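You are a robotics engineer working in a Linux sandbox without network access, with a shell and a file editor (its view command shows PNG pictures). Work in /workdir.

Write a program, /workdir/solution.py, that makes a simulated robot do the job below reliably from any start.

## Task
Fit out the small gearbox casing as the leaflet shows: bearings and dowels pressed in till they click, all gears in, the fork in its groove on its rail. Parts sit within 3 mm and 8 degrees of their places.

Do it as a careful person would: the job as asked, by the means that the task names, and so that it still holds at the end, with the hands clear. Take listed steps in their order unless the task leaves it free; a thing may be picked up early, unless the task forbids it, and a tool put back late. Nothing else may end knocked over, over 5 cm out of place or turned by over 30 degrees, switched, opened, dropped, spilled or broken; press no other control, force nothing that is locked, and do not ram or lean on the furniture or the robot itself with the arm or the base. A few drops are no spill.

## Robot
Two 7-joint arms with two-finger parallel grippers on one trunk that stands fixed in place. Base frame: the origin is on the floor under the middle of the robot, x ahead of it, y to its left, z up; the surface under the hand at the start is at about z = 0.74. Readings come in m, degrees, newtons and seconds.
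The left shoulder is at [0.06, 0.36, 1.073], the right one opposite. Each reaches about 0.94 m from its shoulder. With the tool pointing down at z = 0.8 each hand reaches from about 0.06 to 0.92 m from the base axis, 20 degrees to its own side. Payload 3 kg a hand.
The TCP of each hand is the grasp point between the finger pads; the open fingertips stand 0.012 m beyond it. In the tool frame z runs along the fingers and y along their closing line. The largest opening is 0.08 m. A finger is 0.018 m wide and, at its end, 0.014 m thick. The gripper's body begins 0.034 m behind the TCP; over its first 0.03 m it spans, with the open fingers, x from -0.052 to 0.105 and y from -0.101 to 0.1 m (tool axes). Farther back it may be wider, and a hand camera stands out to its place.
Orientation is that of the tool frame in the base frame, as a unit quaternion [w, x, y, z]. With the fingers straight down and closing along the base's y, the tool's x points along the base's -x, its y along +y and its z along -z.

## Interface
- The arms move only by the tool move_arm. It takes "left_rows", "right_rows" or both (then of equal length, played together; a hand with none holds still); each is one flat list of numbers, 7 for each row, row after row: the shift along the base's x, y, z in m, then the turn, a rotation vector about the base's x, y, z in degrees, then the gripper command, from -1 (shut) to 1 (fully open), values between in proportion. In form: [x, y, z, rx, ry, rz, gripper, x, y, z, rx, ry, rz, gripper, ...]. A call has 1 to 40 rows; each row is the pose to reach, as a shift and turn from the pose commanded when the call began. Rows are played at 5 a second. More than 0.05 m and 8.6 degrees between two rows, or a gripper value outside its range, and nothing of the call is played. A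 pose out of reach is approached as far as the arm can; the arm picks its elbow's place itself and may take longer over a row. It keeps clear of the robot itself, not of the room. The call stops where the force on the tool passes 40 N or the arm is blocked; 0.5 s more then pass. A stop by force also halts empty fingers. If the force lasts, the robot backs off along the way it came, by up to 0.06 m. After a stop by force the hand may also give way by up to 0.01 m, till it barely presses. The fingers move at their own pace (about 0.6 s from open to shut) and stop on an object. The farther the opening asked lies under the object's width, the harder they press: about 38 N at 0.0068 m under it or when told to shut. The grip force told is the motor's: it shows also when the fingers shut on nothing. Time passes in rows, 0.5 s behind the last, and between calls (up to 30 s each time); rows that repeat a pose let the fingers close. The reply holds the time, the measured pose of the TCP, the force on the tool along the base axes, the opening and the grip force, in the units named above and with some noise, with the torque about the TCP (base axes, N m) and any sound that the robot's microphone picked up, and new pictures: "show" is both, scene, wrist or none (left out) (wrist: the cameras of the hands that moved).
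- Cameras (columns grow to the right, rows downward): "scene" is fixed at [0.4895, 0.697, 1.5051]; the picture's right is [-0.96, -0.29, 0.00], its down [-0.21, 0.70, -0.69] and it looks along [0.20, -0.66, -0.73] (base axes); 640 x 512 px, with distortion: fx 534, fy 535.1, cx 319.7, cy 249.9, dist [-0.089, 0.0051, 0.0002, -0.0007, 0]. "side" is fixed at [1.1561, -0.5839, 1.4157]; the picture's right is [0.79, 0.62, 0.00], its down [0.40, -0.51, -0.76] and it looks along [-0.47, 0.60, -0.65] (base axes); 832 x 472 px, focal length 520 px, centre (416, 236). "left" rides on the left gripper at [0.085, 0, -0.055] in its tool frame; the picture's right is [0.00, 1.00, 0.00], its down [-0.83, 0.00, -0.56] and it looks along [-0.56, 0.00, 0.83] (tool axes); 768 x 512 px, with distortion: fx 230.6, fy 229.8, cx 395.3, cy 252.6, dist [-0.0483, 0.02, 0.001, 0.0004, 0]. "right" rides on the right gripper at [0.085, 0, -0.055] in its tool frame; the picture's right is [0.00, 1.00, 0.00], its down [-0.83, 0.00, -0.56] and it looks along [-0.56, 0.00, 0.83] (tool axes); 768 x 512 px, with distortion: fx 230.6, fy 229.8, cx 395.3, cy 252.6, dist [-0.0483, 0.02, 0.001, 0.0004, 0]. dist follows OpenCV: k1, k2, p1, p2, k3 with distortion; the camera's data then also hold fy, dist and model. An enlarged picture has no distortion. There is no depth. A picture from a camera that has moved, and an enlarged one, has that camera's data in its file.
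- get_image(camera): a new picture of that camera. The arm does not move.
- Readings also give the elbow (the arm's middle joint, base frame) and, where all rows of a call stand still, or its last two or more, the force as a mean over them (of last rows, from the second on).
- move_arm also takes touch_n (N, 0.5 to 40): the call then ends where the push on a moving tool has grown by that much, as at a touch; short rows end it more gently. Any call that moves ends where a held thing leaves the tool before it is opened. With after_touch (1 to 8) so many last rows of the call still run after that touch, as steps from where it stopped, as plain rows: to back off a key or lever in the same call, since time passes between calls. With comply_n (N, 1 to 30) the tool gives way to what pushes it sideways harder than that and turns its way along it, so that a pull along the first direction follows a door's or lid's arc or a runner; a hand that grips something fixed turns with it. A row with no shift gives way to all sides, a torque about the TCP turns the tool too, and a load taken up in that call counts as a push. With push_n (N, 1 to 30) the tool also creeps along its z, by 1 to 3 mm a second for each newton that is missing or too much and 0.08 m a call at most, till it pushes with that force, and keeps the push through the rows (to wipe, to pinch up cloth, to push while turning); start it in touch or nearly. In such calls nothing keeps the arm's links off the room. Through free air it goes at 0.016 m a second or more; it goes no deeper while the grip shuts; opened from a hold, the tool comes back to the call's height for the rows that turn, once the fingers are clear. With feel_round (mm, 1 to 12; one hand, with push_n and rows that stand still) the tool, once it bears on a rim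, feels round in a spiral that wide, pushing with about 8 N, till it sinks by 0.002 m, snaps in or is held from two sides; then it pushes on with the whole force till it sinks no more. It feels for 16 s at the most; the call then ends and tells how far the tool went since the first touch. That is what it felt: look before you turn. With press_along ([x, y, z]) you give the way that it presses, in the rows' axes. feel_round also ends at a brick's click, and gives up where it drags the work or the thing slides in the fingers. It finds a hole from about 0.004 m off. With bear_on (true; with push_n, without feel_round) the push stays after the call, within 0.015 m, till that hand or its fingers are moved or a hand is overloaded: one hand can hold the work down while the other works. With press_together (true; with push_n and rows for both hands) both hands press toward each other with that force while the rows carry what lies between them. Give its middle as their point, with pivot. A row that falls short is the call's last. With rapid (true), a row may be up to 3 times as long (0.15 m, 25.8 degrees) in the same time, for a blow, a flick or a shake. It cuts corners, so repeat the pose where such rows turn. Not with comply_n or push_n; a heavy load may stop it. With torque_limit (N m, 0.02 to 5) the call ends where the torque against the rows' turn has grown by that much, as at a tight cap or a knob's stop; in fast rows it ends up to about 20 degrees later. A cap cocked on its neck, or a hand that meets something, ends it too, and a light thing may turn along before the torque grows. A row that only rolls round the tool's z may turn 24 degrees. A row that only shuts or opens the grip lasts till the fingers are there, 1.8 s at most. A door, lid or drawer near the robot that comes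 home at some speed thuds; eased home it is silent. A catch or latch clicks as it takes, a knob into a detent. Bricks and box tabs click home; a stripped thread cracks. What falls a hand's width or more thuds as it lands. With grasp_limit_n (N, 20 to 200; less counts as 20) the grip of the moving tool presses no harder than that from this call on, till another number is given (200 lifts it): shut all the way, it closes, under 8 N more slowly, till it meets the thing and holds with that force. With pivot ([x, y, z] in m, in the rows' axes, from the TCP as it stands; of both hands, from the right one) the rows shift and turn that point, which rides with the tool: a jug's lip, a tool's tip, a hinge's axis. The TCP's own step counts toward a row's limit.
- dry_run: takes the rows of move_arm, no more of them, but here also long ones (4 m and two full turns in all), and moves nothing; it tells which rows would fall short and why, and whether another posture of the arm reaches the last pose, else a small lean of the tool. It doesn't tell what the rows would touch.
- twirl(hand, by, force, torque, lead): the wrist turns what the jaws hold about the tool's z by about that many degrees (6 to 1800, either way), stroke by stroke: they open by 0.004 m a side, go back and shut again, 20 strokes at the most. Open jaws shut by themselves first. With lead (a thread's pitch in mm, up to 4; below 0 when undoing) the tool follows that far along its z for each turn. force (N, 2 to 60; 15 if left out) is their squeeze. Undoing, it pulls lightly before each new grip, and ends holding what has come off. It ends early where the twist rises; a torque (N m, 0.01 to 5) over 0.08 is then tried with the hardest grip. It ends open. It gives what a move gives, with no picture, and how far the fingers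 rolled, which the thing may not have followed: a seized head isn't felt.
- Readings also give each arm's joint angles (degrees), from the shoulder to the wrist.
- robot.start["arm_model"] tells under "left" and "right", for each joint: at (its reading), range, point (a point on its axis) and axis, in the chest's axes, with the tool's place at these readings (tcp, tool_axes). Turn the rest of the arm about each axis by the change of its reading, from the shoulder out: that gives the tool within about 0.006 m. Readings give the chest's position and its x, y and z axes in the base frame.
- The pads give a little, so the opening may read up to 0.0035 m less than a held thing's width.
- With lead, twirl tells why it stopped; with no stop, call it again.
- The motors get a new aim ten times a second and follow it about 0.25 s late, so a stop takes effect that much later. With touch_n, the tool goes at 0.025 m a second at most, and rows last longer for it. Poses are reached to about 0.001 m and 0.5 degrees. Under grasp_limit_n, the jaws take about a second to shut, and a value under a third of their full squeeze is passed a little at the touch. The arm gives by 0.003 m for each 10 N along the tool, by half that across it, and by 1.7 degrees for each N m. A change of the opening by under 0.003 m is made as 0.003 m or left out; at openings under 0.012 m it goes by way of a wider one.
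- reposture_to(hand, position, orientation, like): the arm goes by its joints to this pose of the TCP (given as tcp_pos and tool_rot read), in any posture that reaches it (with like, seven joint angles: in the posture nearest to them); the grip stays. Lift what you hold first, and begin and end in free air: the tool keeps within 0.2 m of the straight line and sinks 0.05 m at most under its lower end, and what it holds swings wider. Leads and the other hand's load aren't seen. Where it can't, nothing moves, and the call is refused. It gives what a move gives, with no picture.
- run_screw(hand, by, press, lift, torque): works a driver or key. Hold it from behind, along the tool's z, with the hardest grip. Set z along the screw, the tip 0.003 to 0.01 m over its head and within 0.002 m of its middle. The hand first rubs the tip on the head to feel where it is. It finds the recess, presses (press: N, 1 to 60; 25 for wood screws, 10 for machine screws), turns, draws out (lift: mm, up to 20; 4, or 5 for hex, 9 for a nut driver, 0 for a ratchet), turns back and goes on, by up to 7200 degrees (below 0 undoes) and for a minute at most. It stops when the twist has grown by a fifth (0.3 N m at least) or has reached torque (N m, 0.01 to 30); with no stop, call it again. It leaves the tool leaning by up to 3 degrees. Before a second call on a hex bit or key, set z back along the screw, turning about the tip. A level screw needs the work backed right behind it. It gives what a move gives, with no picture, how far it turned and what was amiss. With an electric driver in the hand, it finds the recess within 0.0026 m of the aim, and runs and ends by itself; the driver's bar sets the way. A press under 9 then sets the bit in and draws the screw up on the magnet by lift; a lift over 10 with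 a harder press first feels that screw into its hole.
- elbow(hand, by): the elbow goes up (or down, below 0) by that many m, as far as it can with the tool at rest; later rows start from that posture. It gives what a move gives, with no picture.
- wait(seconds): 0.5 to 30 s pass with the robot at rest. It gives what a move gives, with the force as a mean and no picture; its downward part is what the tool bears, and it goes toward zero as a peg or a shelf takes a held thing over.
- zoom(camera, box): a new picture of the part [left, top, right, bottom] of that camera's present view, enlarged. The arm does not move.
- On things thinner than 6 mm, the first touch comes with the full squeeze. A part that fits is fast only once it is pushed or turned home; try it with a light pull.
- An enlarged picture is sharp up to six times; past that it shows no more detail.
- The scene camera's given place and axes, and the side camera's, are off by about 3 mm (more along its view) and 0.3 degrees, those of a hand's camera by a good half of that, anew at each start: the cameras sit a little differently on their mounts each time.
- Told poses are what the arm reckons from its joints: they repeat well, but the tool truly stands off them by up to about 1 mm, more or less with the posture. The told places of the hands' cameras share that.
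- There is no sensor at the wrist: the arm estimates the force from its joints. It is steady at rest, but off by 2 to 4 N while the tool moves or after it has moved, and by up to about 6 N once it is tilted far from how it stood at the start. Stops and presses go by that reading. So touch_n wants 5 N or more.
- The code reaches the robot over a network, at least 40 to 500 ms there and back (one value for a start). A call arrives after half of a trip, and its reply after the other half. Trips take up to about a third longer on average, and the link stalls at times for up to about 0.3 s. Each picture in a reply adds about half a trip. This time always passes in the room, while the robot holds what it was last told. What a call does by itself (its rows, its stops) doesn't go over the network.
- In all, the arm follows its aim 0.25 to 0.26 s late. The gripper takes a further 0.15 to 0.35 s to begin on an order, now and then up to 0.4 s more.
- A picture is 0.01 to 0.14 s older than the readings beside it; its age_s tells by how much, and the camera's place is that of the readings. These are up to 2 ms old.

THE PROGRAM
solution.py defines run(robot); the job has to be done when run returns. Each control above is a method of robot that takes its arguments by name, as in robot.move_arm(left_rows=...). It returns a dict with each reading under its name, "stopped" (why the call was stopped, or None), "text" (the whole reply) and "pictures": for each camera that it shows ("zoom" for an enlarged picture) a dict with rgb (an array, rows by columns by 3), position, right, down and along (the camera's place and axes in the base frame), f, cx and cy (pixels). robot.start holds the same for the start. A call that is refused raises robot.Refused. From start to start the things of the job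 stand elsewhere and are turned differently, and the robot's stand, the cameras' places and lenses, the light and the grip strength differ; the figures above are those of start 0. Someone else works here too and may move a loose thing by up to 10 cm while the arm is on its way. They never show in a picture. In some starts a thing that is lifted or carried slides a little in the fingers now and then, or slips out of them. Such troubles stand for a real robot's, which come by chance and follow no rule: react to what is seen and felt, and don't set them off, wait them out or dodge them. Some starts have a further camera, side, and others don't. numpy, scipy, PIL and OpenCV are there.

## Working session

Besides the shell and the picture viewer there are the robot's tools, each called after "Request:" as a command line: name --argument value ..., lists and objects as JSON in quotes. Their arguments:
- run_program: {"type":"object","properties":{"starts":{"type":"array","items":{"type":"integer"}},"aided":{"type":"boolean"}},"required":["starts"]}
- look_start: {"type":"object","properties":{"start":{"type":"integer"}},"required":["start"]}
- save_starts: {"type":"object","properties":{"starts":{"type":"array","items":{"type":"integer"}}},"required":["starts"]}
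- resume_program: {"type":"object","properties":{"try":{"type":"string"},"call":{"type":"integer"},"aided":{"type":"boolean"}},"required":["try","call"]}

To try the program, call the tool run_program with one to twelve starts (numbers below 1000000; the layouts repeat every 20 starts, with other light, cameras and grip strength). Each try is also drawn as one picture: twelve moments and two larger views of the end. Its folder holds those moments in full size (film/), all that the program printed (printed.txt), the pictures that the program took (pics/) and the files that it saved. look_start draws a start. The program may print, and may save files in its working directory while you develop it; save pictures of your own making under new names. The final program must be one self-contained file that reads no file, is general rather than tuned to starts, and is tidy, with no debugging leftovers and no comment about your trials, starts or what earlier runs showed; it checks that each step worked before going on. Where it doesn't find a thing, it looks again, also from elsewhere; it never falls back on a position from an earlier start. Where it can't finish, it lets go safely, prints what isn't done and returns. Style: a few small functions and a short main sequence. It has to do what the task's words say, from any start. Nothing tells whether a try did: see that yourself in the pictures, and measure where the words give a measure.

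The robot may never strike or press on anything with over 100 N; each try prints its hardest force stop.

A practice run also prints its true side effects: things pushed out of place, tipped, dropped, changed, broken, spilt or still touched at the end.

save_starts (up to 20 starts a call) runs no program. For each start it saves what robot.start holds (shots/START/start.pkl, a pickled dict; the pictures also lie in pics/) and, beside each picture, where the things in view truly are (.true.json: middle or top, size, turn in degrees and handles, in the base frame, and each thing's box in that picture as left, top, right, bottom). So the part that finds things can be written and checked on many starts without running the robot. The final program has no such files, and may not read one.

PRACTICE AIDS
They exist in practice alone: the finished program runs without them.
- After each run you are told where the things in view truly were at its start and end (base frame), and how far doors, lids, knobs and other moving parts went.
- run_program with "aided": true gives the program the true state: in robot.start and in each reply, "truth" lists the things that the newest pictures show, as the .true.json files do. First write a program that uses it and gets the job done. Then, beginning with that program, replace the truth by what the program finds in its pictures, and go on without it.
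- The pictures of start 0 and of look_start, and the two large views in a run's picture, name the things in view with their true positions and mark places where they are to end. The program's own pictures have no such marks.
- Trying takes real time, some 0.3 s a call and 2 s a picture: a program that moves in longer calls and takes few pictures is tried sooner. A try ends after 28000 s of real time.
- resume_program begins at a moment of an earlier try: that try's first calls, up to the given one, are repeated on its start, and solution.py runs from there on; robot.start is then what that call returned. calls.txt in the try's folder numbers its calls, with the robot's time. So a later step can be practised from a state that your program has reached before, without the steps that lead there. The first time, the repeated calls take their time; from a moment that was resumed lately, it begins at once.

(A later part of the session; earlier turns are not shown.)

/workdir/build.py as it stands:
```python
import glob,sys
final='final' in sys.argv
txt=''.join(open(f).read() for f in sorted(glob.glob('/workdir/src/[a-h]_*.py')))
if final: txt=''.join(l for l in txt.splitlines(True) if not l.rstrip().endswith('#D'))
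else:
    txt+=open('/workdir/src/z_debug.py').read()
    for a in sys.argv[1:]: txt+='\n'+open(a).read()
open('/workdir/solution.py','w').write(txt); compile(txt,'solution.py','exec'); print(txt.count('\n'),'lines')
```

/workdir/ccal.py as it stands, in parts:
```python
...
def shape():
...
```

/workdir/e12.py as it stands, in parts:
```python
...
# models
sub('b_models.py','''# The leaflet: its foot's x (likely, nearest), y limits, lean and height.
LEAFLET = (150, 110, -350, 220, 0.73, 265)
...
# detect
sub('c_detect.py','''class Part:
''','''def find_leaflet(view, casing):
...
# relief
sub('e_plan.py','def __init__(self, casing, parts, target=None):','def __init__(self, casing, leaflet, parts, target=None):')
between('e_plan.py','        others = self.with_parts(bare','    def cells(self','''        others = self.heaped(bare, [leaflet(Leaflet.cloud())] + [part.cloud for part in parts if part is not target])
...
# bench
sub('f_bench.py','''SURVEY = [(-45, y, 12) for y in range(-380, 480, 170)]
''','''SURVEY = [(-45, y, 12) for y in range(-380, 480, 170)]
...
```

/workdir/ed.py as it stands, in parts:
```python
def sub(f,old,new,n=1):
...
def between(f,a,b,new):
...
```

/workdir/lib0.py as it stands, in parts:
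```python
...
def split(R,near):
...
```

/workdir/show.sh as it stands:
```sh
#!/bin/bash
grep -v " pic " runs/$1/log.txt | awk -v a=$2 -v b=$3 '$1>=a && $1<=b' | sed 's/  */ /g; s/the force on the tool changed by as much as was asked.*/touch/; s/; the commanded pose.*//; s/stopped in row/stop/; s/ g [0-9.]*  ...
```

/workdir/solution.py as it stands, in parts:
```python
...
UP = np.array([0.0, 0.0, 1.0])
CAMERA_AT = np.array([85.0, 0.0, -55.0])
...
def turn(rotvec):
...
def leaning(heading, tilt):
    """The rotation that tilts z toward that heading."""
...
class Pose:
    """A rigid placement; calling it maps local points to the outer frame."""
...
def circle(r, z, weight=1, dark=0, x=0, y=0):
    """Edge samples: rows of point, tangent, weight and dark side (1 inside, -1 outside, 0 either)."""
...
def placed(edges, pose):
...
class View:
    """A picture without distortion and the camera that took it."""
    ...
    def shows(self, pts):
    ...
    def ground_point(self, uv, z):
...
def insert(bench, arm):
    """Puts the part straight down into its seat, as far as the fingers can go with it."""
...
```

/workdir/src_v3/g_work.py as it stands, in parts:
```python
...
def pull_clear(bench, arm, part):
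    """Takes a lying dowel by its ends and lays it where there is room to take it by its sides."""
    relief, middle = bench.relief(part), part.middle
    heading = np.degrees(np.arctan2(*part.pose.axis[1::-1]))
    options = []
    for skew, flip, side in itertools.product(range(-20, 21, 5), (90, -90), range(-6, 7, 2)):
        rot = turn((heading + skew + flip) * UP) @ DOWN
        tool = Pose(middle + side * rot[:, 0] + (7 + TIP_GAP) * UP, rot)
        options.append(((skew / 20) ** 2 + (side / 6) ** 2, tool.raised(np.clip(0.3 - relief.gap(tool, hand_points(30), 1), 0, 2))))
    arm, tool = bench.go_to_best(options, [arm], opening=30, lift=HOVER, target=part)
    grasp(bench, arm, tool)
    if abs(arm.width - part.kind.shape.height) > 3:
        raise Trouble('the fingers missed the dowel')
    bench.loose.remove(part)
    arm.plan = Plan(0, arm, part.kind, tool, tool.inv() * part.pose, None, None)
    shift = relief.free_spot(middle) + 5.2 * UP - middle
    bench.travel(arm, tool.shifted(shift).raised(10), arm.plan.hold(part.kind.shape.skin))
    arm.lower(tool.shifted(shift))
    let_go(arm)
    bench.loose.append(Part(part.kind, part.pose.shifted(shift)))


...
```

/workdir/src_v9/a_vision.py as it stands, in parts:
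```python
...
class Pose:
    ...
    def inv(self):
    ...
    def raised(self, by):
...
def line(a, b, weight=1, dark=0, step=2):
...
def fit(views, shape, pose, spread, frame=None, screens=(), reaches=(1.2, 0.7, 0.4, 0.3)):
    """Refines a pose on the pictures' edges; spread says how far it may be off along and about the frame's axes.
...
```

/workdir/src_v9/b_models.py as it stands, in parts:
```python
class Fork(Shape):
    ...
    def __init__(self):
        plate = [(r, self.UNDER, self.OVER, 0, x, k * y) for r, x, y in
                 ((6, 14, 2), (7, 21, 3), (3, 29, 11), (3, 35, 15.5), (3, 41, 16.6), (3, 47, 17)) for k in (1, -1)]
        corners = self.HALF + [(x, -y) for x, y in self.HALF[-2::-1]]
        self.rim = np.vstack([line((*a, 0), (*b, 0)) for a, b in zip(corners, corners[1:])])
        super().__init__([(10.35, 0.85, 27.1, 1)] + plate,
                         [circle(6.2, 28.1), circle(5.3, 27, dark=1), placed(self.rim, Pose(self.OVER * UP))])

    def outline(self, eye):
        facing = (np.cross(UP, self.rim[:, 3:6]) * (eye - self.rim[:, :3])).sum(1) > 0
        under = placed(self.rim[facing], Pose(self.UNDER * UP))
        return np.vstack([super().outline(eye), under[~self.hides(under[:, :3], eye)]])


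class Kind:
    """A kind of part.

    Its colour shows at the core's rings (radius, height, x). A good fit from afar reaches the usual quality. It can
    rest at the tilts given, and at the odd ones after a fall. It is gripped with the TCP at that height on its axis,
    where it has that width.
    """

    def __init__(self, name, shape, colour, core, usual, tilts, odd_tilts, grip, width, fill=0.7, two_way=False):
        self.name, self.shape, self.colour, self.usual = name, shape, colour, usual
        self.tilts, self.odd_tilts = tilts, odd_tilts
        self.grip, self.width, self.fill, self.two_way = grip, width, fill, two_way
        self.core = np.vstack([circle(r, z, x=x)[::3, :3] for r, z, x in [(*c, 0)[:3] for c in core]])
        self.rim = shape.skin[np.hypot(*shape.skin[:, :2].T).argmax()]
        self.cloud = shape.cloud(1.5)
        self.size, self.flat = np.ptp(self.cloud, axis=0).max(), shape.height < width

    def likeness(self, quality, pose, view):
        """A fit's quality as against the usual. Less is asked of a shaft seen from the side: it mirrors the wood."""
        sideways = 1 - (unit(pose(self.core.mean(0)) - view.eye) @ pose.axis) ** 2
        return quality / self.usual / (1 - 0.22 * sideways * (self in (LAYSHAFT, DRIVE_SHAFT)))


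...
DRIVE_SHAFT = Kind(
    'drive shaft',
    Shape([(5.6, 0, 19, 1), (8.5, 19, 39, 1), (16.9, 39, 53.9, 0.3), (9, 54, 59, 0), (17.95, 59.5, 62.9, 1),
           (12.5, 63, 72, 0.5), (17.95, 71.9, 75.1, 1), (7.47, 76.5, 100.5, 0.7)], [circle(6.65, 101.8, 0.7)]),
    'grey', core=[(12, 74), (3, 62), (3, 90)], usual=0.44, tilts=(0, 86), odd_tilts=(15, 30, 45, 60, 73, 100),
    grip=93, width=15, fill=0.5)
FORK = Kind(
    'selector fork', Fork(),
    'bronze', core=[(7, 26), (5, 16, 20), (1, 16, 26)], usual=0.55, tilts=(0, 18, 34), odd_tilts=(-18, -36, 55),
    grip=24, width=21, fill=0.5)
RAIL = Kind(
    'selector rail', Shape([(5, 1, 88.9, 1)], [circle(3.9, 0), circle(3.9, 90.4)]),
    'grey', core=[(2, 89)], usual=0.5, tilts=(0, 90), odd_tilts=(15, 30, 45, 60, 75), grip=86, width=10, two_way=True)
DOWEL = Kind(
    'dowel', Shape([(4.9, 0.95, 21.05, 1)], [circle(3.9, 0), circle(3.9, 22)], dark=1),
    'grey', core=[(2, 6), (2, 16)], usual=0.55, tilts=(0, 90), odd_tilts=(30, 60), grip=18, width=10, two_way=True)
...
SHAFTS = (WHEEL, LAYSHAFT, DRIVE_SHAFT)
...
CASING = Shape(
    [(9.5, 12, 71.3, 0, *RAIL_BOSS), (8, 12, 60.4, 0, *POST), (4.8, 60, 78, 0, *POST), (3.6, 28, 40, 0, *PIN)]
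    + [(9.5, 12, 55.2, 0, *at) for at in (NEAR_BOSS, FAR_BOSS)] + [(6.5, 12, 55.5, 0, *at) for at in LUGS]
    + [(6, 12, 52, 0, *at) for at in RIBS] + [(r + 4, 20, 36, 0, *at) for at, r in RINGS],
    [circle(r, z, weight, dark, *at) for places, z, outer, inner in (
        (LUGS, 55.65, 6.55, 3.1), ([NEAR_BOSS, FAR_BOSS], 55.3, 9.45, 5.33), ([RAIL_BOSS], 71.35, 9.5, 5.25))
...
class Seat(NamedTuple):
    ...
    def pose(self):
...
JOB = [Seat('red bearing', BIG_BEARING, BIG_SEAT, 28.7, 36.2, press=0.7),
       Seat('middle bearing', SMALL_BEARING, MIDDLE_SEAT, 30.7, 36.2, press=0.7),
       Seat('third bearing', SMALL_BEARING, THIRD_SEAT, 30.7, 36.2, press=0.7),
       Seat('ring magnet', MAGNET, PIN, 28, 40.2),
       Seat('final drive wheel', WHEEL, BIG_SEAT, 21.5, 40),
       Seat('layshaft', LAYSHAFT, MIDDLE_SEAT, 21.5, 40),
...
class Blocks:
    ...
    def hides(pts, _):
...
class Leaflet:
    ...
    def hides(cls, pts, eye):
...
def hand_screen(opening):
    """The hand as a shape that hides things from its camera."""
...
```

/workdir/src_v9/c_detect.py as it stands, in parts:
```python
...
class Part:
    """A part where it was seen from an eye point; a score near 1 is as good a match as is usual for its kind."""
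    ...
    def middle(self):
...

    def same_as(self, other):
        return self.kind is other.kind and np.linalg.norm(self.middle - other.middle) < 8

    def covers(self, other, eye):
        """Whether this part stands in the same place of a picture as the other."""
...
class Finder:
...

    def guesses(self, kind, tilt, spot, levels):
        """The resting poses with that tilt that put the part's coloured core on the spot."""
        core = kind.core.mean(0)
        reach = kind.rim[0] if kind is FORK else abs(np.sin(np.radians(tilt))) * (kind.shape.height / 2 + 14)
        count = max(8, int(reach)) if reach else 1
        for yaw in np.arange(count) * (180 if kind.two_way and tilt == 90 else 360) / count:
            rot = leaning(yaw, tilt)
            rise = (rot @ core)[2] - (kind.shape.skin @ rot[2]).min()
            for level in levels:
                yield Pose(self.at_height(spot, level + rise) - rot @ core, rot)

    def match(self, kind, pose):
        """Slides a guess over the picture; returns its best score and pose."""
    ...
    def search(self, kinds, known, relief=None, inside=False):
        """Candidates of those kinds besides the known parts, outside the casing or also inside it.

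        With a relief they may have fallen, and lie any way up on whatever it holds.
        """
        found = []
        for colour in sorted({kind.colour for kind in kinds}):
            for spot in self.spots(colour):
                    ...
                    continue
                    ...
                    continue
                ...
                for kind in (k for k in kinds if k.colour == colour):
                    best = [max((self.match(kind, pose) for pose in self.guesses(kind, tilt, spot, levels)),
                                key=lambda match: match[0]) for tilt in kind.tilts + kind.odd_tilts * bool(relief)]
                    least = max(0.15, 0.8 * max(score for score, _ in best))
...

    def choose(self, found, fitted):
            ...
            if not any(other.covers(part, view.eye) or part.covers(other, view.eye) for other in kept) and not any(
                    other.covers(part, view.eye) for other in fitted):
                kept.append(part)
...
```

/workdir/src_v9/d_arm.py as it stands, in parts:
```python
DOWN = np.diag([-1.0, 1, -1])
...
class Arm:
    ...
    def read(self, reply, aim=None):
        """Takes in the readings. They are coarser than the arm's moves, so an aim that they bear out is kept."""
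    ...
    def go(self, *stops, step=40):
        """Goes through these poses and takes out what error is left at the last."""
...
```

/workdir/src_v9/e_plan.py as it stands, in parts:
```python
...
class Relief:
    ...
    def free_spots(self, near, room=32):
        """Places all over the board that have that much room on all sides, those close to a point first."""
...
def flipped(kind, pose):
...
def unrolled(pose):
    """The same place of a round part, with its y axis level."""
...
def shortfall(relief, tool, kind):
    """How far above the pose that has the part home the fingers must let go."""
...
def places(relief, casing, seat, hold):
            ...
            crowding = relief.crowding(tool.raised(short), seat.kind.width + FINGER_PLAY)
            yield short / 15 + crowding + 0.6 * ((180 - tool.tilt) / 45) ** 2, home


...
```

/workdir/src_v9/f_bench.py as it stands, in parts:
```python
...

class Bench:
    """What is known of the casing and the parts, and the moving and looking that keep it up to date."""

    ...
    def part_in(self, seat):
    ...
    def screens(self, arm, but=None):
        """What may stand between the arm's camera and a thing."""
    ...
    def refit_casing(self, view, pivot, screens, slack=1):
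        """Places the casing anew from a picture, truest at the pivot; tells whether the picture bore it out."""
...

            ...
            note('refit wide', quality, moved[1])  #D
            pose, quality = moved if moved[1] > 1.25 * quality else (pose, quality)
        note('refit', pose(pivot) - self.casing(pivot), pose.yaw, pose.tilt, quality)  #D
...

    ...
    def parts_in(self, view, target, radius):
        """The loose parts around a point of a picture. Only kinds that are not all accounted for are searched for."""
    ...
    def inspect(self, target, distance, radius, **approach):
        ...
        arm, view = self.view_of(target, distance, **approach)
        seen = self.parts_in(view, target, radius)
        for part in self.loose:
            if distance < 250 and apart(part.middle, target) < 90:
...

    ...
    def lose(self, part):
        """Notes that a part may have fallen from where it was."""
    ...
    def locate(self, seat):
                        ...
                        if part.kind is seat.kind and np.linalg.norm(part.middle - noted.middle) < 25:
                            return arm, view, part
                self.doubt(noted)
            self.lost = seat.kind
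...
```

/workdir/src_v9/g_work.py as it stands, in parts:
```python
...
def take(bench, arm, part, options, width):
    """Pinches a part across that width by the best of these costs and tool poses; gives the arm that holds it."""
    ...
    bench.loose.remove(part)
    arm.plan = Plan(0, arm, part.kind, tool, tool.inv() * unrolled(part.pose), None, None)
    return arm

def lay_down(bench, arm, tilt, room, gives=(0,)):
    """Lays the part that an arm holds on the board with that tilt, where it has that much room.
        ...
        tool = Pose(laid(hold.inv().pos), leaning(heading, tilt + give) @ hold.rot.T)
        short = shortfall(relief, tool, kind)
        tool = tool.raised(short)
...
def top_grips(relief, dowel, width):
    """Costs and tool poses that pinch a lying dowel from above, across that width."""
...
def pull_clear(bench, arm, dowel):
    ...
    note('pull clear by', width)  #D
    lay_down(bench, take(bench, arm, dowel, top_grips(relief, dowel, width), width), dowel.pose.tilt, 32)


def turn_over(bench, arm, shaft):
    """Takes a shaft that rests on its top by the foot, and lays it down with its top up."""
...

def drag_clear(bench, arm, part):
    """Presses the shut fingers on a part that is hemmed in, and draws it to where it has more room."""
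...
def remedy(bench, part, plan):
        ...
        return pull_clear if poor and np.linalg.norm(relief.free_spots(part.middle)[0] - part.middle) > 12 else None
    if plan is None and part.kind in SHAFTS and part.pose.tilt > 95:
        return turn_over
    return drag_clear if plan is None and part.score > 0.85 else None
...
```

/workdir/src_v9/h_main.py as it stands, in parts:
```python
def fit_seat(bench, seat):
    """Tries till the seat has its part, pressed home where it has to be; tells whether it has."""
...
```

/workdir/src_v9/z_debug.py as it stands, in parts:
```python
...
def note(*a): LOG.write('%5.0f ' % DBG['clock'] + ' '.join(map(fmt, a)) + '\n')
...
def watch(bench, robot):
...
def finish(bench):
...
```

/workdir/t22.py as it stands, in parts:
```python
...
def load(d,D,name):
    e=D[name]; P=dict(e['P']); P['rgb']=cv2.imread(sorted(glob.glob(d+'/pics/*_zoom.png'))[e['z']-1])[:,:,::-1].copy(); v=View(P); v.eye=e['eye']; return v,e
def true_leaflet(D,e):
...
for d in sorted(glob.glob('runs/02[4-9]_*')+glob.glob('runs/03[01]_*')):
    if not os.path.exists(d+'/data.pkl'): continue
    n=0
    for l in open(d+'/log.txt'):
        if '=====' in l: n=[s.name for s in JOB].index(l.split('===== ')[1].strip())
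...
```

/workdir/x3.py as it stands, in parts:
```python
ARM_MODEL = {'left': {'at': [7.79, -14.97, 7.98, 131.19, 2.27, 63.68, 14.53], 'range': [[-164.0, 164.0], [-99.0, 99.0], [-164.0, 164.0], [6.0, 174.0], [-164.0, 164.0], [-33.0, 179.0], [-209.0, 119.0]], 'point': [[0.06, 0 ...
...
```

```bash
cd /workdir && cat > e13.py <<'EOF'
from ed import *
# casing refit
sub('f_bench.py',"moved if moved[1] > 1.25 * quality else","moved if moved[1] > max(1.25 * quality, 0.33) else")
sub('f_bench.py',"""        seen = self.parts_in(view, target, radius)
""","""        if self.lost and view.shows(self.casing(CASING.skin)).mean() > 0.9:
            self.refit_casing(view, 50 * UP, self.screens(arm))
        seen = self.parts_in(view, target, radius)
""")
sub('e_plan.py',"""            yield short / 15 + crowding + 0.6""","""            low_camera = max(0, (tool.pos - tool(CAMERA_AT))[2] + 15) / 25
            yield short / 15 + crowding + low_camera + 0.6""")
sub('c_detect.py',"""    def same_as(self, other):
        return self.kind is other.kind and np.linalg.norm(self.middle - other.middle) < 8
""","""    def same_as(self, other, slack=8):
        return self.kind is other.kind and np.linalg.norm(self.middle - other.middle) < slack
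""")
sub('c_detect.py',"other.covers(part, view.eye) for other in fitted):","other.covers(part, view.eye) or other.same_as(part, 15) for other in fitted):")
# fork on its side
sub('b_models.py',"""                         [circle(6.2, 28.1), circle(5.3, 27, dark=1), placed(self.rim, Pose(self.OVER * UP))])

    def outline(self, eye):
        facing = (np.cross(UP, self.rim[:, 3:6]) * (eye - self.rim[:, :3])).sum(1) > 0
        under = placed(self.rim[facing], Pose(self.UNDER * UP))
        return np.vstack([super().outline(eye), under[~self.hides(under[:, :3], eye)]])
""","""                         [circle(6.2, 28.1), circle(5.3, 27, dark=1), circle(6.2, -0.15), circle(5.3, 0.95, dark=1)])

    def outline(self, eye):
        near, far = (self.OVER, self.UNDER) if eye[2] > self.OVER else (self.UNDER, self.OVER)
        facing = (np.cross(UP, self.rim[:, 3:6]) * (eye - self.rim[:, :3])).sum(1) > 0
        plate = np.vstack([placed(self.rim, Pose(near * UP)), placed(self.rim[facing], Pose(far * UP))])
        return np.vstack([super().outline(eye), plate[~self.hides(plate[:, :3], eye)]])
""")
sub('b_models.py',"""    rest at the tilts given, and at the odd ones after a fall. It is gripped with the TCP at that height on its axis,
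    where it has that width.
    \"\"\"

    def __init__(self, name, shape, colour, core, usual, tilts, odd_tilts, grip, width, fill=0.7, two_way=False):
        self.name, self.shape, self.colour, self.usual = name, shape, colour, usual
        self.tilts, self.odd_tilts = tilts, odd_tilts
""","""    rest at the tilts given; after a fall also at the odd ones, or rolled about its x axis (tilt, roll). It is gripped
    with the TCP at that height on its axis, where it has that width.
    \"\"\"

    def __init__(self, name, shape, colour, core, usual, tilts, odd_tilts, grip, width, fill=0.7, two_way=False,
                 rolled=()):
        self.name, self.shape, self.colour, self.usual = name, shape, colour, usual
        self.rests, self.odd_rests = ([turn((0, tilt, 0)) for tilt in own] for own in (tilts, odd_tilts))
        self.odd_rests += [turn((0, tilt, 0)) @ turn((roll, 0, 0)) for tilt, roll in rolled]
""")
sub('b_models.py',"grip=24, width=21, fill=0.5)","grip=24, width=21, fill=0.5, rolled=((-16, 90), (-16, -90)))")
sub('c_detect.py',"""    def guesses(self, kind, tilt, spot, levels):
        \"\"\"The resting poses with that tilt that put the part's coloured core on the spot.\"\"\"
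        core = kind.core.mean(0)
        reach = kind.rim[0] if kind is FORK else abs(np.sin(np.radians(tilt))) * (kind.shape.height / 2 + 14)
        count = max(8, int(reach)) if reach else 1
        for yaw in np.arange(count) * (180 if kind.two_way and tilt == 90 else 360) / count:
            rot = leaning(yaw, tilt)
""","""    def guesses(self, kind, rest, spot, levels):
        \"\"\"The poses at all headings in which a part rests so, with its coloured core on the spot.\"\"\"
        core = kind.core.mean(0)
        reach = kind.rim[0] if kind is FORK else abs(rest[0, 2]) * (kind.shape.height / 2 + 14)
        count = max(8, int(reach)) if reach else 1
        for yaw in np.arange(count) * (180 if kind.two_way and abs(rest[2, 2]) < 0.01 else 360) / count:
            rot = turn(yaw * UP) @ rest
""")
sub('c_detect.py',"""self.guesses(kind, tilt, spot, levels)),
                                key=lambda match: match[0]) for tilt in kind.tilts + kind.odd_tilts * bool(relief)]""","""self.guesses(kind, rest, spot, levels)),
                                key=lambda match: match[0]) for rest in kind.rests + kind.odd_rests * bool(relief)]""")
EOF
python e13.py && python build.py && grep -n "tilts" src/[c-h]*.py
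cat > t4.py <<'EOF'
import os,sys,glob,pickle,time,cv2,numpy as np
sys.path.insert(0,'/workdir'); os.chdir('/tmp'); import solution as S; os.chdir('/workdir')
from solution import *
cv2.setNumThreads(1)
S.note=lambda *a: print('   ',*map(S.fmt,a)); S.show=S.compare=S.show_parts=lambda *a:None
import functools
@functools.lru_cache(4)
def data(d): return pickle.load(open(d+'/data.pkl','rb'))
def load(d,name):
    D=data(d); e=dict(D[name]); P=dict(e['P']); e['D']=D
    P['rgb']=cv2.imread(sorted(glob.glob(d+'/pics/*_zoom.png'))[e['z']-1])[:,:,::-1].copy(); v=View(P); v.eye=e['eye']; return v,e
def true_leaflet(e):
    T=[t for x in [e]+list(e['D'].values()) for t in x['truth'] if 'leaf' in t['name']]
    if not T: return Pose(*e['casing'])*Pose((150,-65,0))
    T=T[0]; return Pose(np.array(T['centre'])*1000*(1,1,0)+740*UP,turn((T['yaw']+90)*UP))*Pose((-97.5,0,0))
def bench(e,n):
    b=Bench.__new__(Bench); b.casing=Pose(*e['casing']); b.loose,b.filled,b.drops,b.doubted,b.lost=[],JOB[:n],[],[],None; b.leaflet=true_leaflet(e); return b
class A: pass
def arm(v,e):
    a=A(); a.pose=v.tool; a.width=min(e['width']); a.look=lambda *x,**k:v; a.plan=None; return a
def quiet(): S.note=lambda *a:None
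def pics(d,tag,seat=None):
    n=0; out=[]
    for l in open(d+'/log.txt'):
        if '=====' in l: n=[s.name for s in JOB].index(l.split('===== ')[1].strip())
        if ' pic ' in l and '_'+tag in l and seat in (None,n): out.append((l.split()[2],n))
    return out
EOF
cat > t23.py <<'EOF'
from t4 import *
d='runs/031_start200'
for name,n in pics(d,'seen',8)[:22]:
    v,e=load(d,name); b=bench(e,8); b.lost=FORK; b.drops=[b.part_in(JOB[8])]; b.loose=[Part(k,Pose((0,0,0))) for k in (RAIL,DOWEL,DOWEL)]
    T=[t for t in e['truth'] if 'fork' in t['name']]; t=time.time()
    seen=[p for p in b.parts_in(v,v.ground_point((384,256),760),210) if p.kind is FORK]
    print(name,'%.1fs'%(time.time()-t),T and (T[0]['centre'],T[0]['tilt'],T[0]['yaw']),[('%.2f'%p.score,p.pose((20,0,14)).round(),round(p.pose.tilt),round(p.pose.heading)) for p in seen])
EOF
export OMP_NUM_THREADS=1 OPENBLAS_NUM_THREADS=1; python t23.py
```

```text
1989 lines
src/g_work.py:108:    lay_down(bench, arm, max(66, kind.tilts[-1]), 44, gives=range(0, 33, 8))
d068_seen 1.1s ([0.717, -0.356, 0.751], 18, 147.0) [('1.01', array([ 778., -519.,  746.]), 18, -35)]
d070_seen 4.8s ([0.75, -0.228, 0.768], 90, 66.0) []
d071_seen 2.4s ([0.75, -0.228, 0.768], 90, 66.0) []
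d072_seen 0.3s ([0.75, -0.228, 0.768], 90, 66.0) []
d073_seen 1.8s ([0.75, -0.228, 0.768], 90, 66.0) [('0.69', array([ 710., -438.,  765.]), 90, 156)]
d074_seen 7.2s ([0.75, -0.228, 0.768], 90, 66.0) []
d075_seen 12.4s ([0.75, -0.228, 0.768], 90, 66.0) []
d076_seen 4.0s ([0.75, -0.228, 0.768], 90, 66.0) []
d077_seen 6.1s ([0.75, -0.228, 0.768], 90, 66.0) []
d078_seen 0.9s ([0.75, -0.228, 0.768], 90, 66.0) []
d079_seen 0.2s ([0.75, -0.228, 0.768], 90, 66.0) []
d080_seen 0.9s ([0.75, -0.228, 0.768], 90, 66.0) []
d081_seen 0.6s ([0.75, -0.228, 0.768], 90, 66.0) []
d082_seen 0.2s ([0.75, -0.228, 0.768], 90, 66.0) []
d083_seen 0.2s ([0.75, -0.228, 0.768], 90, 66.0) []
d084_seen 0.2s ([0.75, -0.228, 0.768], 90, 66.0) []
d085_seen 2.3s ([0.75, -0.228, 0.768], 90, 66.0) []
d086_seen 6.6s ([0.75, -0.228, 0.768], 90, 66.0) [('0.91', array([ 741., -140.,  763.]), 90, -113)]
d087_seen 6.1s ([0.75, -0.228, 0.768], 90, 66.0) []
d088_seen 7.3s ([0.75, -0.228, 0.768], 90, 66.0) [('0.97', array([643., 328., 757.]), 90, 127)]
d089_seen 1.0s ([0.75, -0.228, 0.768], 90, 66.0) [('0.82', array([641., 263., 781.]), 87, 69)]
d090_seen 2.4s ([0.75, -0.228, 0.768], 90, 66.0) []
```

```bash
cd /workdir && ls runs/031_start200/pics | wc -l; ls runs/031_start200/pics | sort | sed -n '1,6p;60,70p' | tr '\n' ' '; sed -i "s|sorted(glob.glob(d+'/pics/\*_zoom.png'))|sorted(glob.glob(d+'/pics/*_zoom.png'),key=lambda f:int(os.path.basename(f).split('_')[0]))|" t4.py; export OMP_NUM_THREADS=1 OPENBLAS_NUM_THREADS=1; python t23.py; cat t22.txt; for d in runs/02[4-9]_* runs/03*; do n=$(ls $d/pics | grep -c '^[0-9]\{4\}'); [ $n -gt 0 ] && echo $d $n; done
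```

```text
1028
000_left.json 000_left.png 000_right.json 000_right.png 000_scene.json 000_scene.png 081_zoom.png 088_zoom.json 088_zoom.png 089_zoom.json 089_zoom.png 092_zoom.json 092_zoom.png 093_zoom.json 093_zoom.png 099_zoom.json 099_zoom.png d068_seen 0.6s ([0.717, -0.356, 0.751], 18, 147.0) [('1.01', array([ 717., -357.,  750.]), 17, -33)]
d070_seen 1.0s ([0.75, -0.228, 0.768], 90, 66.0) [('0.82', array([ 752., -229.,  765.]), 89, -24)]
d071_seen 4.4s ([0.75, -0.228, 0.768], 90, 66.0) [('0.83', array([ 751., -229.,  770.]), 89, -24)]
d072_seen 1.1s ([0.75, -0.228, 0.768], 90, 66.0) [('0.78', array([ 751., -229.,  765.]), 90, -24)]
d073_seen 2.5s ([0.75, -0.228, 0.768], 90, 66.0) [('0.95', array([ 751., -229.,  772.]), 92, -23)]
d074_seen 8.1s ([0.75, -0.228, 0.768], 90, 66.0) [('0.99', array([ 751., -227.,  769.]), 89, -23)]
d075_seen 4.0s ([0.75, -0.228, 0.768], 90, 66.0) []
d076_seen 5.7s ([0.75, -0.228, 0.768], 90, 66.0) []
d077_seen 2.5s ([0.75, -0.228, 0.768], 90, 66.0) []
d078_seen 1.8s ([0.75, -0.228, 0.768], 90, 66.0) []
d079_seen 1.6s ([0.75, -0.228, 0.768], 90, 66.0) [('0.92', array([ 750., -231.,  770.]), 90, -23)]
d080_seen 2.8s ([0.75, -0.228, 0.768], 90, 66.0) [('0.84', array([ 751., -229.,  768.]), 90, -24)]
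d081_seen 0.6s ([0.75, -0.228, 0.768], 90, 66.0) []
d082_seen 3.6s ([0.75, -0.228, 0.768], 90, 66.0) []
d083_seen 0.2s ([0.75, -0.228, 0.768], 90, 66.0) []
d084_seen 0.2s ([0.75, -0.228, 0.768], 90, 66.0) []
d085_seen 2.0s ([0.75, -0.228, 0.768], 90, 66.0) []
d086_seen 1.4s ([0.75, -0.228, 0.768], 90, 66.0) []
d087_seen 1.0s ([0.75, -0.228, 0.768], 90, 66.0) []
d088_seen 1.1s ([0.75, -0.228, 0.768], 90, 66.0) []
d089_seen 0.2s ([0.75, -0.228, 0.768], 90, 66.0) []
d090_seen 0.2s ([0.75, -0.228, 0.768], 90, 66.0) []
92 pictures
runs/031_start200 392
```

```bash
cd /workdir && cat > t24.py <<'EOF'
from t4 import *
quiet(); R=[]
def both(v,pose,screens):
    out=[]
    for start in (pose, pose*Pose(28*UP,turn((180,0,0)))):
        out.append(max(fit([v],FORK.shape,start*Pose(dz*UP),[2]*3+[4]*3,screens=screens)[1] for dz in (0,-1.1,-2.2))/FORK.usual)
    return out
for d in sorted(glob.glob('runs/029_*')+glob.glob('runs/03[01]_*')):
    for name,n in pics(d,'close',8)[:2]:
        v,e=load(d,name); b=bench(e,8); a=arm(v,e); a.width=27; pose=Pose(*e['pose'])
        q=both(v,pose,b.screens(a)); R.append(q)
        print(d[5:],name,round(pose.tilt),'%.2f %.2f'%tuple(q),end=' | ')
R=np.array(R); print(); print(np.sort(R[:,1]/R[:,0]).round(2))
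d='runs/031_start200'
for name,n in pics(d,'seen',8)[1:12]:
    v,e=load(d,name); b=bench(e,8); b.lost=FORK; b.drops=[b.part_in(JOB[8])]; b.loose=[Part(k,Pose((0,0,0))) for k in (RAIL,DOWEL,DOWEL)]
    for p in b.parts_in(v,v.ground_point((384,256),760),210):
        if p.kind is FORK: print(name,'%.2f'%p.score,np.round(both(v,p.pose,[]),2))
EOF
export OMP_NUM_THREADS=1 OPENBLAS_NUM_THREADS=1; python t24.py
```

```text
029_start164 d066_close 18 0.78 0.70 | 029_start165 d086_close 1 0.87 0.67 | 029_start168 d069_close 18 0.71 0.72 | 029_start170 d070_close 20 0.87 0.69 | 029_start170 d073_close 20 0.95 0.76 | 029_start171 d070_close 14 0.64 0.66 | 029_start172 d070_close 6 0.80 0.64 | 029_start174 d065_close 17 0.72 0.76 | 029_start175 d082_close 34 0.72 0.66 | 029_start176 d065_close 1 0.85 0.63 | 029_start185 d071_close 1 0.79 0.60 | 029_start205 d092_close 1 0.83 0.69 | 029_start205 d095_close 18 0.73 0.66 | 029_start225 d071_close 1 0.84 0.66 | 029_start225 d074_close 19 0.91 0.82 | 030_start181 d065_close 19 0.91 0.90 | 030_start183 d065_close 19 0.85 0.74 | 030_start184 d068_close 18 0.85 0.73 | 030_start186 d069_close 18 0.83 0.79 | 030_start187 d075_close 18 0.73 0.73 | 030_start189 d069_close 10 0.15 0.15 | 030_start189 d072_close 19 0.80 0.61 | 030_start191 d070_close 18 0.81 0.66 | 030_start194 d065_close 18 0.81 0.71 | 030_start197 d065_close 2 0.85 0.64 | 030_start245 d068_close 1 0.83 0.67 | 030_start265 d070_close 1 0.88 0.79 | 030_start285 d168_close 1 0.81 0.65 | 031_start187 d069_close 17 0.75 0.74 | 031_start200 d069_close 18 0.87 0.77 | 031_start202 d066_close 3 0.80 0.67 | 031_start203 d070_close 19 0.86 0.76 | 031_start207 d066_close 18 0.81 0.70 | 031_start208 d104_close 16 0.74 0.70 | 031_start210 d074_close 19 0.87 0.72 | 031_start212 d071_close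 6 0.83 0.66 | 031_start213 d066_close 2 0.83 0.72 | 031_start218 d066_close 18 0.78 0.73 | 031_start219 d070_close 14 0.66 0.71 | 031_start285 d070_close 1 0.82 0.66 | 
[0.74 0.75 0.76 0.77 0.77 0.79 0.79 0.8  0.8  0.8  0.81 0.81 0.82 0.82
 0.82 0.83 0.84 0.86 0.86 0.87 0.88 0.88 0.89 0.89 0.89 0.9  0.91 0.91
 0.92 0.93 0.94 0.95 0.98 0.99 0.99 1.   1.02 1.03 1.05 1.07]
d070_seen 0.82 [0.82 0.71]
d071_seen 0.83 [0.83 0.7 ]
d072_seen 0.78 [0.78 0.69]
d073_seen 0.95 [0.88 0.72]
d074_seen 0.99 [0.94 0.77]
d079_seen 0.92 [0.9  0.79]
d080_seen 0.84 [0.84 0.68]
```

```bash
cd /workdir && cat > t25.py <<'EOF'
from t4 import *
quiet(); R=[]
def both(v,pose,screens):
    out=[]
    for start in (pose, pose*Pose(28*UP,turn((180,0,0)))):
        out.append(max(fit([v],FORK.shape,start*Pose(dz*UP),[2]*3+[4]*3,screens=screens)[1] for dz in (0,-1.1,-2.2))/FORK.usual)
    return out
for d in sorted(glob.glob('runs/029_*')+glob.glob('runs/03[01]_*')):
    for name,n in pics(d,'seen',8)[:1]:
        v,e=load(d,name); b=bench(e,8); b.loose=[Part(k,Pose((0,0,0))) for k in (RAIL,DOWEL,DOWEL)]
        for p in b.parts_in(v,v.ground_point((384,256),760),140):
            if p.kind is FORK: q=both(v,p.pose,[]); R.append(q)
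R=np.array(R); print('seen',np.sort(R[:,1]/R[:,0]).round(2)); R=[]
for d in sorted(glob.glob('runs/029_*')+glob.glob('runs/03[01]_*')):
    for name,n in pics(d,'hand',8)[:2]:
        v,e=load(d,name); R.append(both(v,Pose(*e['pose']),[(hand_screen(20),v.tool)]))
R=np.array(R); print('hand',np.sort(R[:,1]/R[:,0]).round(2))
EOF
export OMP_NUM_THREADS=1 OPENBLAS_NUM_THREADS=1; python t25.py; cat t22.txt; python mont.py m1.png 2 1 runs/031_start203/d069_seen.jpg runs/031_start203/d070_close.jpg runs/031_start219/d070_close.jpg runs/031_start219/d071_hand.jpg
```

```text
seen [0.82 0.84 0.84 0.85 0.85 0.85 0.86 0.86 0.86 0.87 0.87 0.88 0.88 0.88
 0.89 0.89 0.89 0.9  0.91 0.92 0.92 0.93 0.94 0.95 0.95 0.95 0.96 0.97
 0.97 0.97 0.98 0.98 0.98 0.98 1.   1.  ]
hand [0.76 0.79 0.79 0.8  0.8  0.8  0.8  0.81 0.81 0.81 0.82 0.82 0.83 0.84
 0.84 0.84 0.85 0.85 0.85 0.85 0.86 0.86 0.86 0.86 0.87 0.87 0.87 0.88
 0.88 0.88 0.88 0.88 0.88 0.88 0.89 0.89 0.89 0.89 0.9  0.9  0.9  0.9
 0.91 0.91 0.91 0.91 0.91 0.91 0.91 0.92 0.92 0.92 0.92 0.93 0.94 0.94
 0.94 0.94 0.95 0.95 0.95 0.95 0.96 0.97 0.99 1.02 1.04 1.04 1.11 1.11]
92 pictures
```

View /workdir/m1.png

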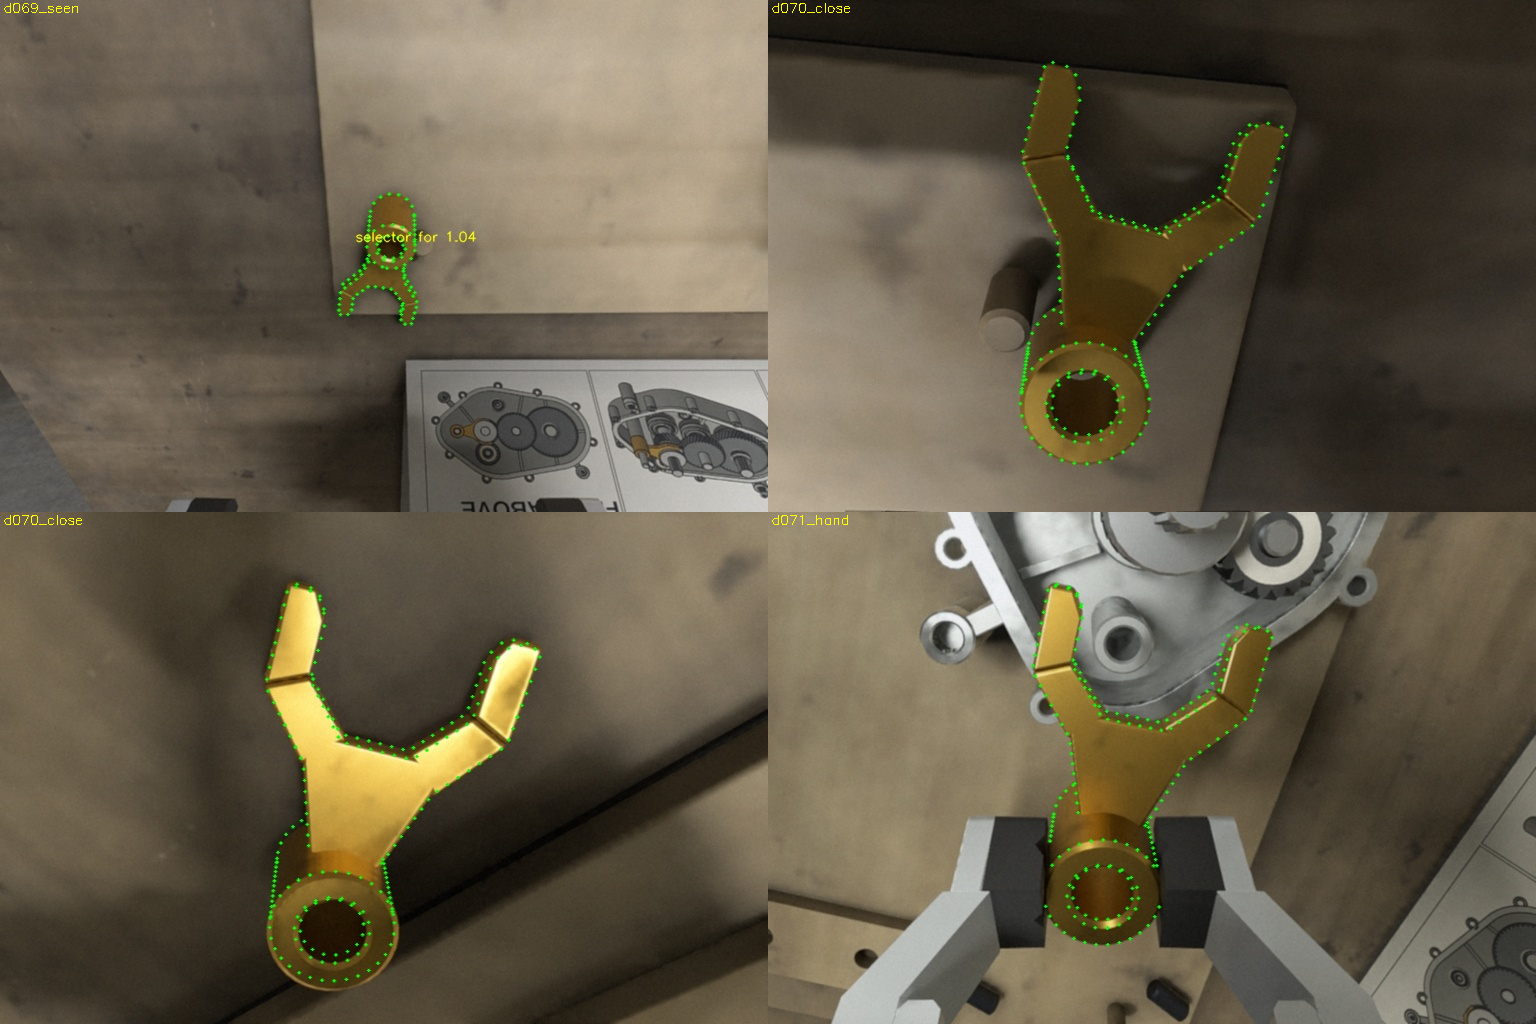

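```bash
cd /workdir && cat > e14.py <<'EOF'
from ed import *
sub('g_work.py',"tool.inv() * unrolled(part.pose), None, None)","tool.inv() * part.pose, None, None)")
between('g_work.py',"def lay_down(","        short = shortfall(relief, tool, kind)",'''def lay_down(bench, arm, room, swing=0, gives=(0,)):
    """Lays the part that an arm holds on the board where it has that much room, swung about the closing line.

    The hand may swing less by one of the gives; the part then turns that far in the fingers as it lands.
    """
    kind, hold, relief, options = arm.plan.kind, arm.plan.hold, bench.relief(), []
    for spot, yaw, give in itertools.product(relief.free_spots(arm.pose.pos, room), range(0, 360, 30), gives):
        swung = turn(yaw * UP) @ arm.pose.rot @ turn((0, swing, 0))
        skin = kind.shape.skin @ (swung @ hold.rot).T
        laid = Pose(spot - (*(skin.min(0) + skin.max(0))[:2] / 2, skin[:, 2].min()), swung @ hold.rot)
        tool = Pose(laid(hold.inv().pos), swung @ turn((0, -np.sign(swing) * give, 0)))
''')
sub('g_work.py',"top_grips(relief, dowel, width), width), dowel.pose.tilt, 32)","top_grips(relief, dowel, width), width), 32)")
between('g_work.py',"def turn_over(","def drag_clear(",'''def turn_over(bench, arm, part):
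    """Takes a shaft that rests on its top, or the fork on its side or top, and lays it down so that it tips over."""
    kind, pose = part.kind, part.pose
    if kind in SHAFTS:
        grip, pitch, swing = unrolled(pose) * Pose(6.5 * UP), -113, pose.tilt - (86 if kind is DRIVE_SHAFT else 66)
    elif pose.tilt < 135:
        grip, pitch, swing = unrolled(pose) * Pose((-2.5, 0, 30)), -85, pose.tilt - 22
    else:
        grip, pitch, swing = flipped(kind, pose) * Pose(kind.grip * UP), 15, 92
    options = [(abs(more) / 8 - flip / 100, grip * Pose(rot=turn((0, pitch + more, 0)) @ turn(flip * UP) @ DOWN))
               for more in range(-10, 11, 5) for flip in (0, 180)]
    note('turn over', pose.tilt)  #D
    arm = take(bench, arm, part, options, 2 * kind.shape.solids[0, 0])
    swing *= -np.sign(arm.pose.rot[:, 1] @ grip.rot[:, 1])
    lay_down(bench, arm, 44, swing, gives=range(0, 33 if kind in SHAFTS else 17, 8))
    bench.lose(bench.loose[-1])


''')
sub('g_work.py',"""    if plan is None and part.kind in SHAFTS and part.pose.tilt > 95:
""","""    if part.pose.tilt > 65 if part.kind is FORK else plan is None and part.kind in SHAFTS and part.pose.tilt > 95:
""")
sub('f_bench.py',"""class Bench:
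""","""def which_way_up(view, fork):
    \"\"\"Turns the fork's pose upside down if the picture bears that out better; its plate is a little off the middle.\"\"\"
    seen, other = (max((fit([view], FORK.shape, pose * Pose(z * UP), [2] * 3 + [4] * 3) for z in (0.5, -0.5, -1.5)),
                       key=by_quality) for pose in (fork.pose, flipped(FORK, fork.pose)))
    note('way up', fork.pose.tilt, seen[1], other[1])  #D
    if other[1] > seen[1] * (1.03 if fork.pose.tilt < 65 else 1):
        fork.pose = other[0]


class Bench:
""")
sub('f_bench.py',"""                            return arm, view, part
""","""                            if part.kind is FORK and self.drops:
                                which_way_up(view, part)
                            return arm, view, part
""")
EOF
python e14.py && python build.py && grep -n '.\{121,\}' src/[a-h]_*.py | grep -v '#D$'; cat t22.txt; sed -n 1,400p runs/031_start200/calls.txt | awk 'NR>228 && NR<250' | cut -c1-150; grep " pic " runs/031_start200/log.txt | sed -n 68,72p
```

```text
2007 lines
92 pictures
229 388.9 s zoom
230 393.9 s move_arm
231 396.0 s move_arm
232 396.2 s zoom
233 398.9 s move_arm
234 400.8 s move_arm
235 402.1 s move_arm
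236 406.5 s move_arm
237 408.6 s move_arm
238 410.3 s move_arm
239 411.8 s move_arm
240 413.8 s move_arm
241 414.0 s zoom
242 418.9 s move_arm
243 419.0 s zoom
244 425.6 s move_arm
245 427.3 s move_arm
246 427.5 s zoom
247 433.3 s move_arm
248 437.6 s move_arm
249 437.8 s zoom
  389       pic d068_seen call 229
  396       pic d069_close call 232
  414       pic d070_seen call 241
  419       pic d071_seen call 243
  427       pic d072_seen call 246
```

```bash
cd /workdir && export OMP_NUM_THREADS=1 OPENBLAS_NUM_THREADS=1; ps aux | grep t22 | head -2; python - <<'EOF'
import pickle
R=pickle.load(open('t22.pkl','rb')); print(len(R), sum(r[3] for r in R), R[-1][:5])
EOF
cat > x5.py <<'EOF'
exec(open('/workdir/x3.py').read().split('\n')[0])
def run(robot):
    robot.start.setdefault('arm_model', ARM_MODEL)
    bench = Bench(robot); watch(bench, robot)
    bench.filled = JOB[:8]
    for arm in bench.arms:
        arm.opening = 80; arm.go(arm.pose.raised(60), arm.rest)
    bench.lost = FORK
    bench.start()
    bench.drops = [bench.part_in(JOB[8])]
    print(fit_seat(bench, JOB[8]))
    finish(bench)
EOF
python - <<'EOF'
s=open('/workdir/x5.py').read().split('\n'); s[0]=open('/workdir/x3.py').read().split('\n')[0]; open('/workdir/x5.py','w').write('\n'.join(s))
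EOF
python build.py x5.py
```

```text
agent    12413  0.0  0.0   4320  2680 ?        S    12:12   0:00 grep t22
69 1 ('runs/027_start145', 'd054_seen', 5, False, 0.7058000491705823)
2020 lines
```

Request:
resume_program --try "031_start200" --call 240 --aided true

```text
start 200: the program ran to its end; ended at 556 s after 80 calls; force stops 0; side effects: none; picture: runs/032_start200/film.png
truly, at the start (base frame, m): ring magnet middle [0.613, -0.002, 0.757], turned -132.0 degrees; final drive wheel middle [0.685, 0.373, 0.772], turned 78.0 degrees; two-gear layshaft middle [0.74, 0.175, 0.791], turned -90.0 degrees; reverse gear middle [0.775, -0.17, 0.758], turned -90.0 degrees; grooved drive shaft middle [0.75, 0.265, 0.804], turned -90.0 degrees; bronze selector fork middle [0.717, -0.356, 0.751], turned 147.0 degrees; selector rail middle [0.63, 0.165, 0.797], turned -90.0 degrees; red-sealed bearing middle [0.599, -0.138, 0.758], turned -170.0 degrees; small sealed bearing middle [0.597, -0.081, 0.757], turned 162.0 degrees; small sealed bearing middle [0.655, -0.19, 0.757], turned -90.0 degrees; locating dowel middle [0.777, -0.377, 0.745], turned -57.0 degrees; locating dowel middle [0.63, -0.348, 0.745], turned -17.0 degrees; casing parts board middle [0.69, 0.0, 0.756], turned -90.0 degrees; small gearbox casing middle [0.723, 0.001, 0.785], turned -90.0 degrees
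truly, at the end (base frame, m): ring magnet middle [0.682, -0.017, 0.773], turned -132.0 degrees; final drive wheel middle [0.725, 0.057, 0.797], turned 63.0 degrees; two-gear layshaft middle [0.725, 0.005, 0.799], turned -90.0 degrees; reverse gear middle [0.76, -0.041, 0.807], turned 21.0 degrees; grooved drive shaft middle [0.725, -0.041, 0.812], turned -91.0 degrees; bronze selector fork middle [0.725, -0.063, 0.826], turned -90.0 degrees; selector rail middle [0.63, 0.165, 0.797], turned -90.0 degrees; red-sealed bearing middle [0.725, 0.057, 0.774], turned 130.0 degrees; small sealed bearing middle [0.725, 0.005, 0.775], turned 101.0 degrees; small sealed bearing middle [0.725, -0.041, 0.775], turned -46.0 degrees; locating dowel middle [0.777, -0.377, 0.745], turned -57.0 degrees; locating dowel middle [0.63, -0.348, 0.745], turned -17.0 degrees; small gearbox casing middle [0.723, 0.001, 0.785], turned -90.0 degrees; casing parts board middle [0.69, 0.0, 0.756], turned -90.0 degrees; gearbox leaflet middle [1.035, -0.018, 0.873], turned -108.0 degrees
True
WRONG selector rail 266.3 0
WRONG far dowel 469.6 90
WRONG near dowel 257.7 90
fitted 9 clock 555.1 cpu 21 calls 75
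```

```bash
cd /workdir; ./show.sh 032_start200 440 560 190 | grep -v "^ *[0-9]* seen *$" | head -60; cat t22.txt
```

```text
 441 leaflet (220.0 8.0 0.00) -19.17 0.54
 441 leaflet est-true (3.13 0.76 1.39) -1.17
 450 seen selector fork 0.90 (30.8 -232.4 26.0) t89; dowel 1.07 (-94.9 -354.0 4.39) t87; dowel 1.19 (52.0 -382.1 4.04) t93
 454 seen selector fork 0.89 (33.2 -231.8 23.4) t89; dowel 1.23 (-94.3 -353.5 4.81) t85; dowel 0.99 (52.9 -382.0 4.06) t88
 458 refit (-0.83 -0.09 -1.14) 0.09 0.04 0.46
 458 seen selector fork 1.02 (32.6 -231.7 25.9) t89
 466 refit (-0.05 -0.24 -0.08) -0.28 0.09 0.59
 466 seen selector rail 0.65 (-97.9 156.3 121.0) t2
 471 seen selector rail 1.09 (-95.3 159.6 100.6) t0
 475 ===== selector fork
 482 seen selector fork 0.96 (33.6 -231.0 25.0) t90
 482 way up 89.56 0.44 0.40
 482 plan none
 484 close wide 0.73
 484 close selector fork 0.74 (-0.20 0.36 1.52) 89.45
 484 part est (750.3 -228.4 768.2) tilt 90.00 low 0.55 est-true (0.28 -0.42 0.22) true tilt 90.00
 484 turn over 90.00
 496 mv r 6 touch_n at (772.7 -217.1 765.6) err (0.48 0.05 0.11) 0.00 F (-1.50 0.00 -0.10) w 29.60 
 498 lay 540.00 (632.8 -176.6 784.5 -25.1 -57.8 156.5) 0.00 (0.00 0.00 0.50)
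 504 mv r 6 touch_n at (632.8 -176.6 784.5) err (0.69 0.08 0.67) 0.00 F (0.90 -0.50 2.60) w 19.70 
 509 ===== selector fork
 516 seen selector fork 0.91 (-111.5 -196.7 28.3) t18
 516 way up 18.03 0.46 0.42
 516 plan 1.1 r pick(y68 t6) place(y-75 t20) -> selector fork contact 15.5
 521 close wide 0.79
 521 close selector fork 0.79 (-0.31 0.10 0.81) 17.68
 521 part est (610.9 -193.9 762.4) tilt 17.90 low -0.47 est-true (-0.15 0.15 -0.63) true tilt 18.00
 521 plan 0.9 r pick(y68 t9) place(y-75 t10) -> selector fork contact 15.0
 525 mv r 6 touch_n at (620.2 -180.9 778.0) err (0.26 0.12 0.48) 0.00 F (-0.90 0.40 -0.20) w 27.50 
 534 hold 0.88 shift (0.06 -0.07 -0.30) rot (-0.00 0.04 0.33) w 20.60
 534 hand est (724.7 -91.1 878.1) tilt 0.67 low 104.74 est-true (0.74 -0.11 0.08) true tilt 1.00
 534 refit (0.64 0.62 -0.18) 0.03 0.06 0.36
 539 mv r 8 touch_n at (725.6 -110.6 853.3) err (0.25 0.02 -0.22) 0.00 F (0.50 -0.70 -1.50) w 20.60 
 539 hold 0.83 shift (-0.25 -0.03 0.18) rot (0.03 0.13 -0.03) w 20.60
 539 hand est (726.0 -90.2 843.1) tilt 0.23 low 69.88 est-true (1.00 0.80 0.09) true tilt 1.00
 539 refit (0.15 0.02 -0.31) 0.15 0.05 0.46
 544 mv r 4 touch_n at (726.0 -110.8 837.2) err (-0.28 -0.49 -0.18) 0.00 F (-0.70 -0.30 0.80) w 20.60 
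 549 mv r 18 touch_n at (725.9 -89.8 837.2) err (0.17 -0.29 0.22) 0.00 F (-0.30 -0.70 -1.50) w 20.60 
 551 mv r 7 touch_n at (725.9 -82.8 837.2) err (-0.11 -0.79 -0.38) 0.00 F (0.40 -1.60 -1.80) w 20.60 
 555 check 0.98 (0.00 0.21 0.26) 2.10
 555 check est (725.7 -62.7 825.6) tilt 2.10 low 53.08 est-true (0.72 0.34 -0.45) true tilt 2.00
92 pictures
```

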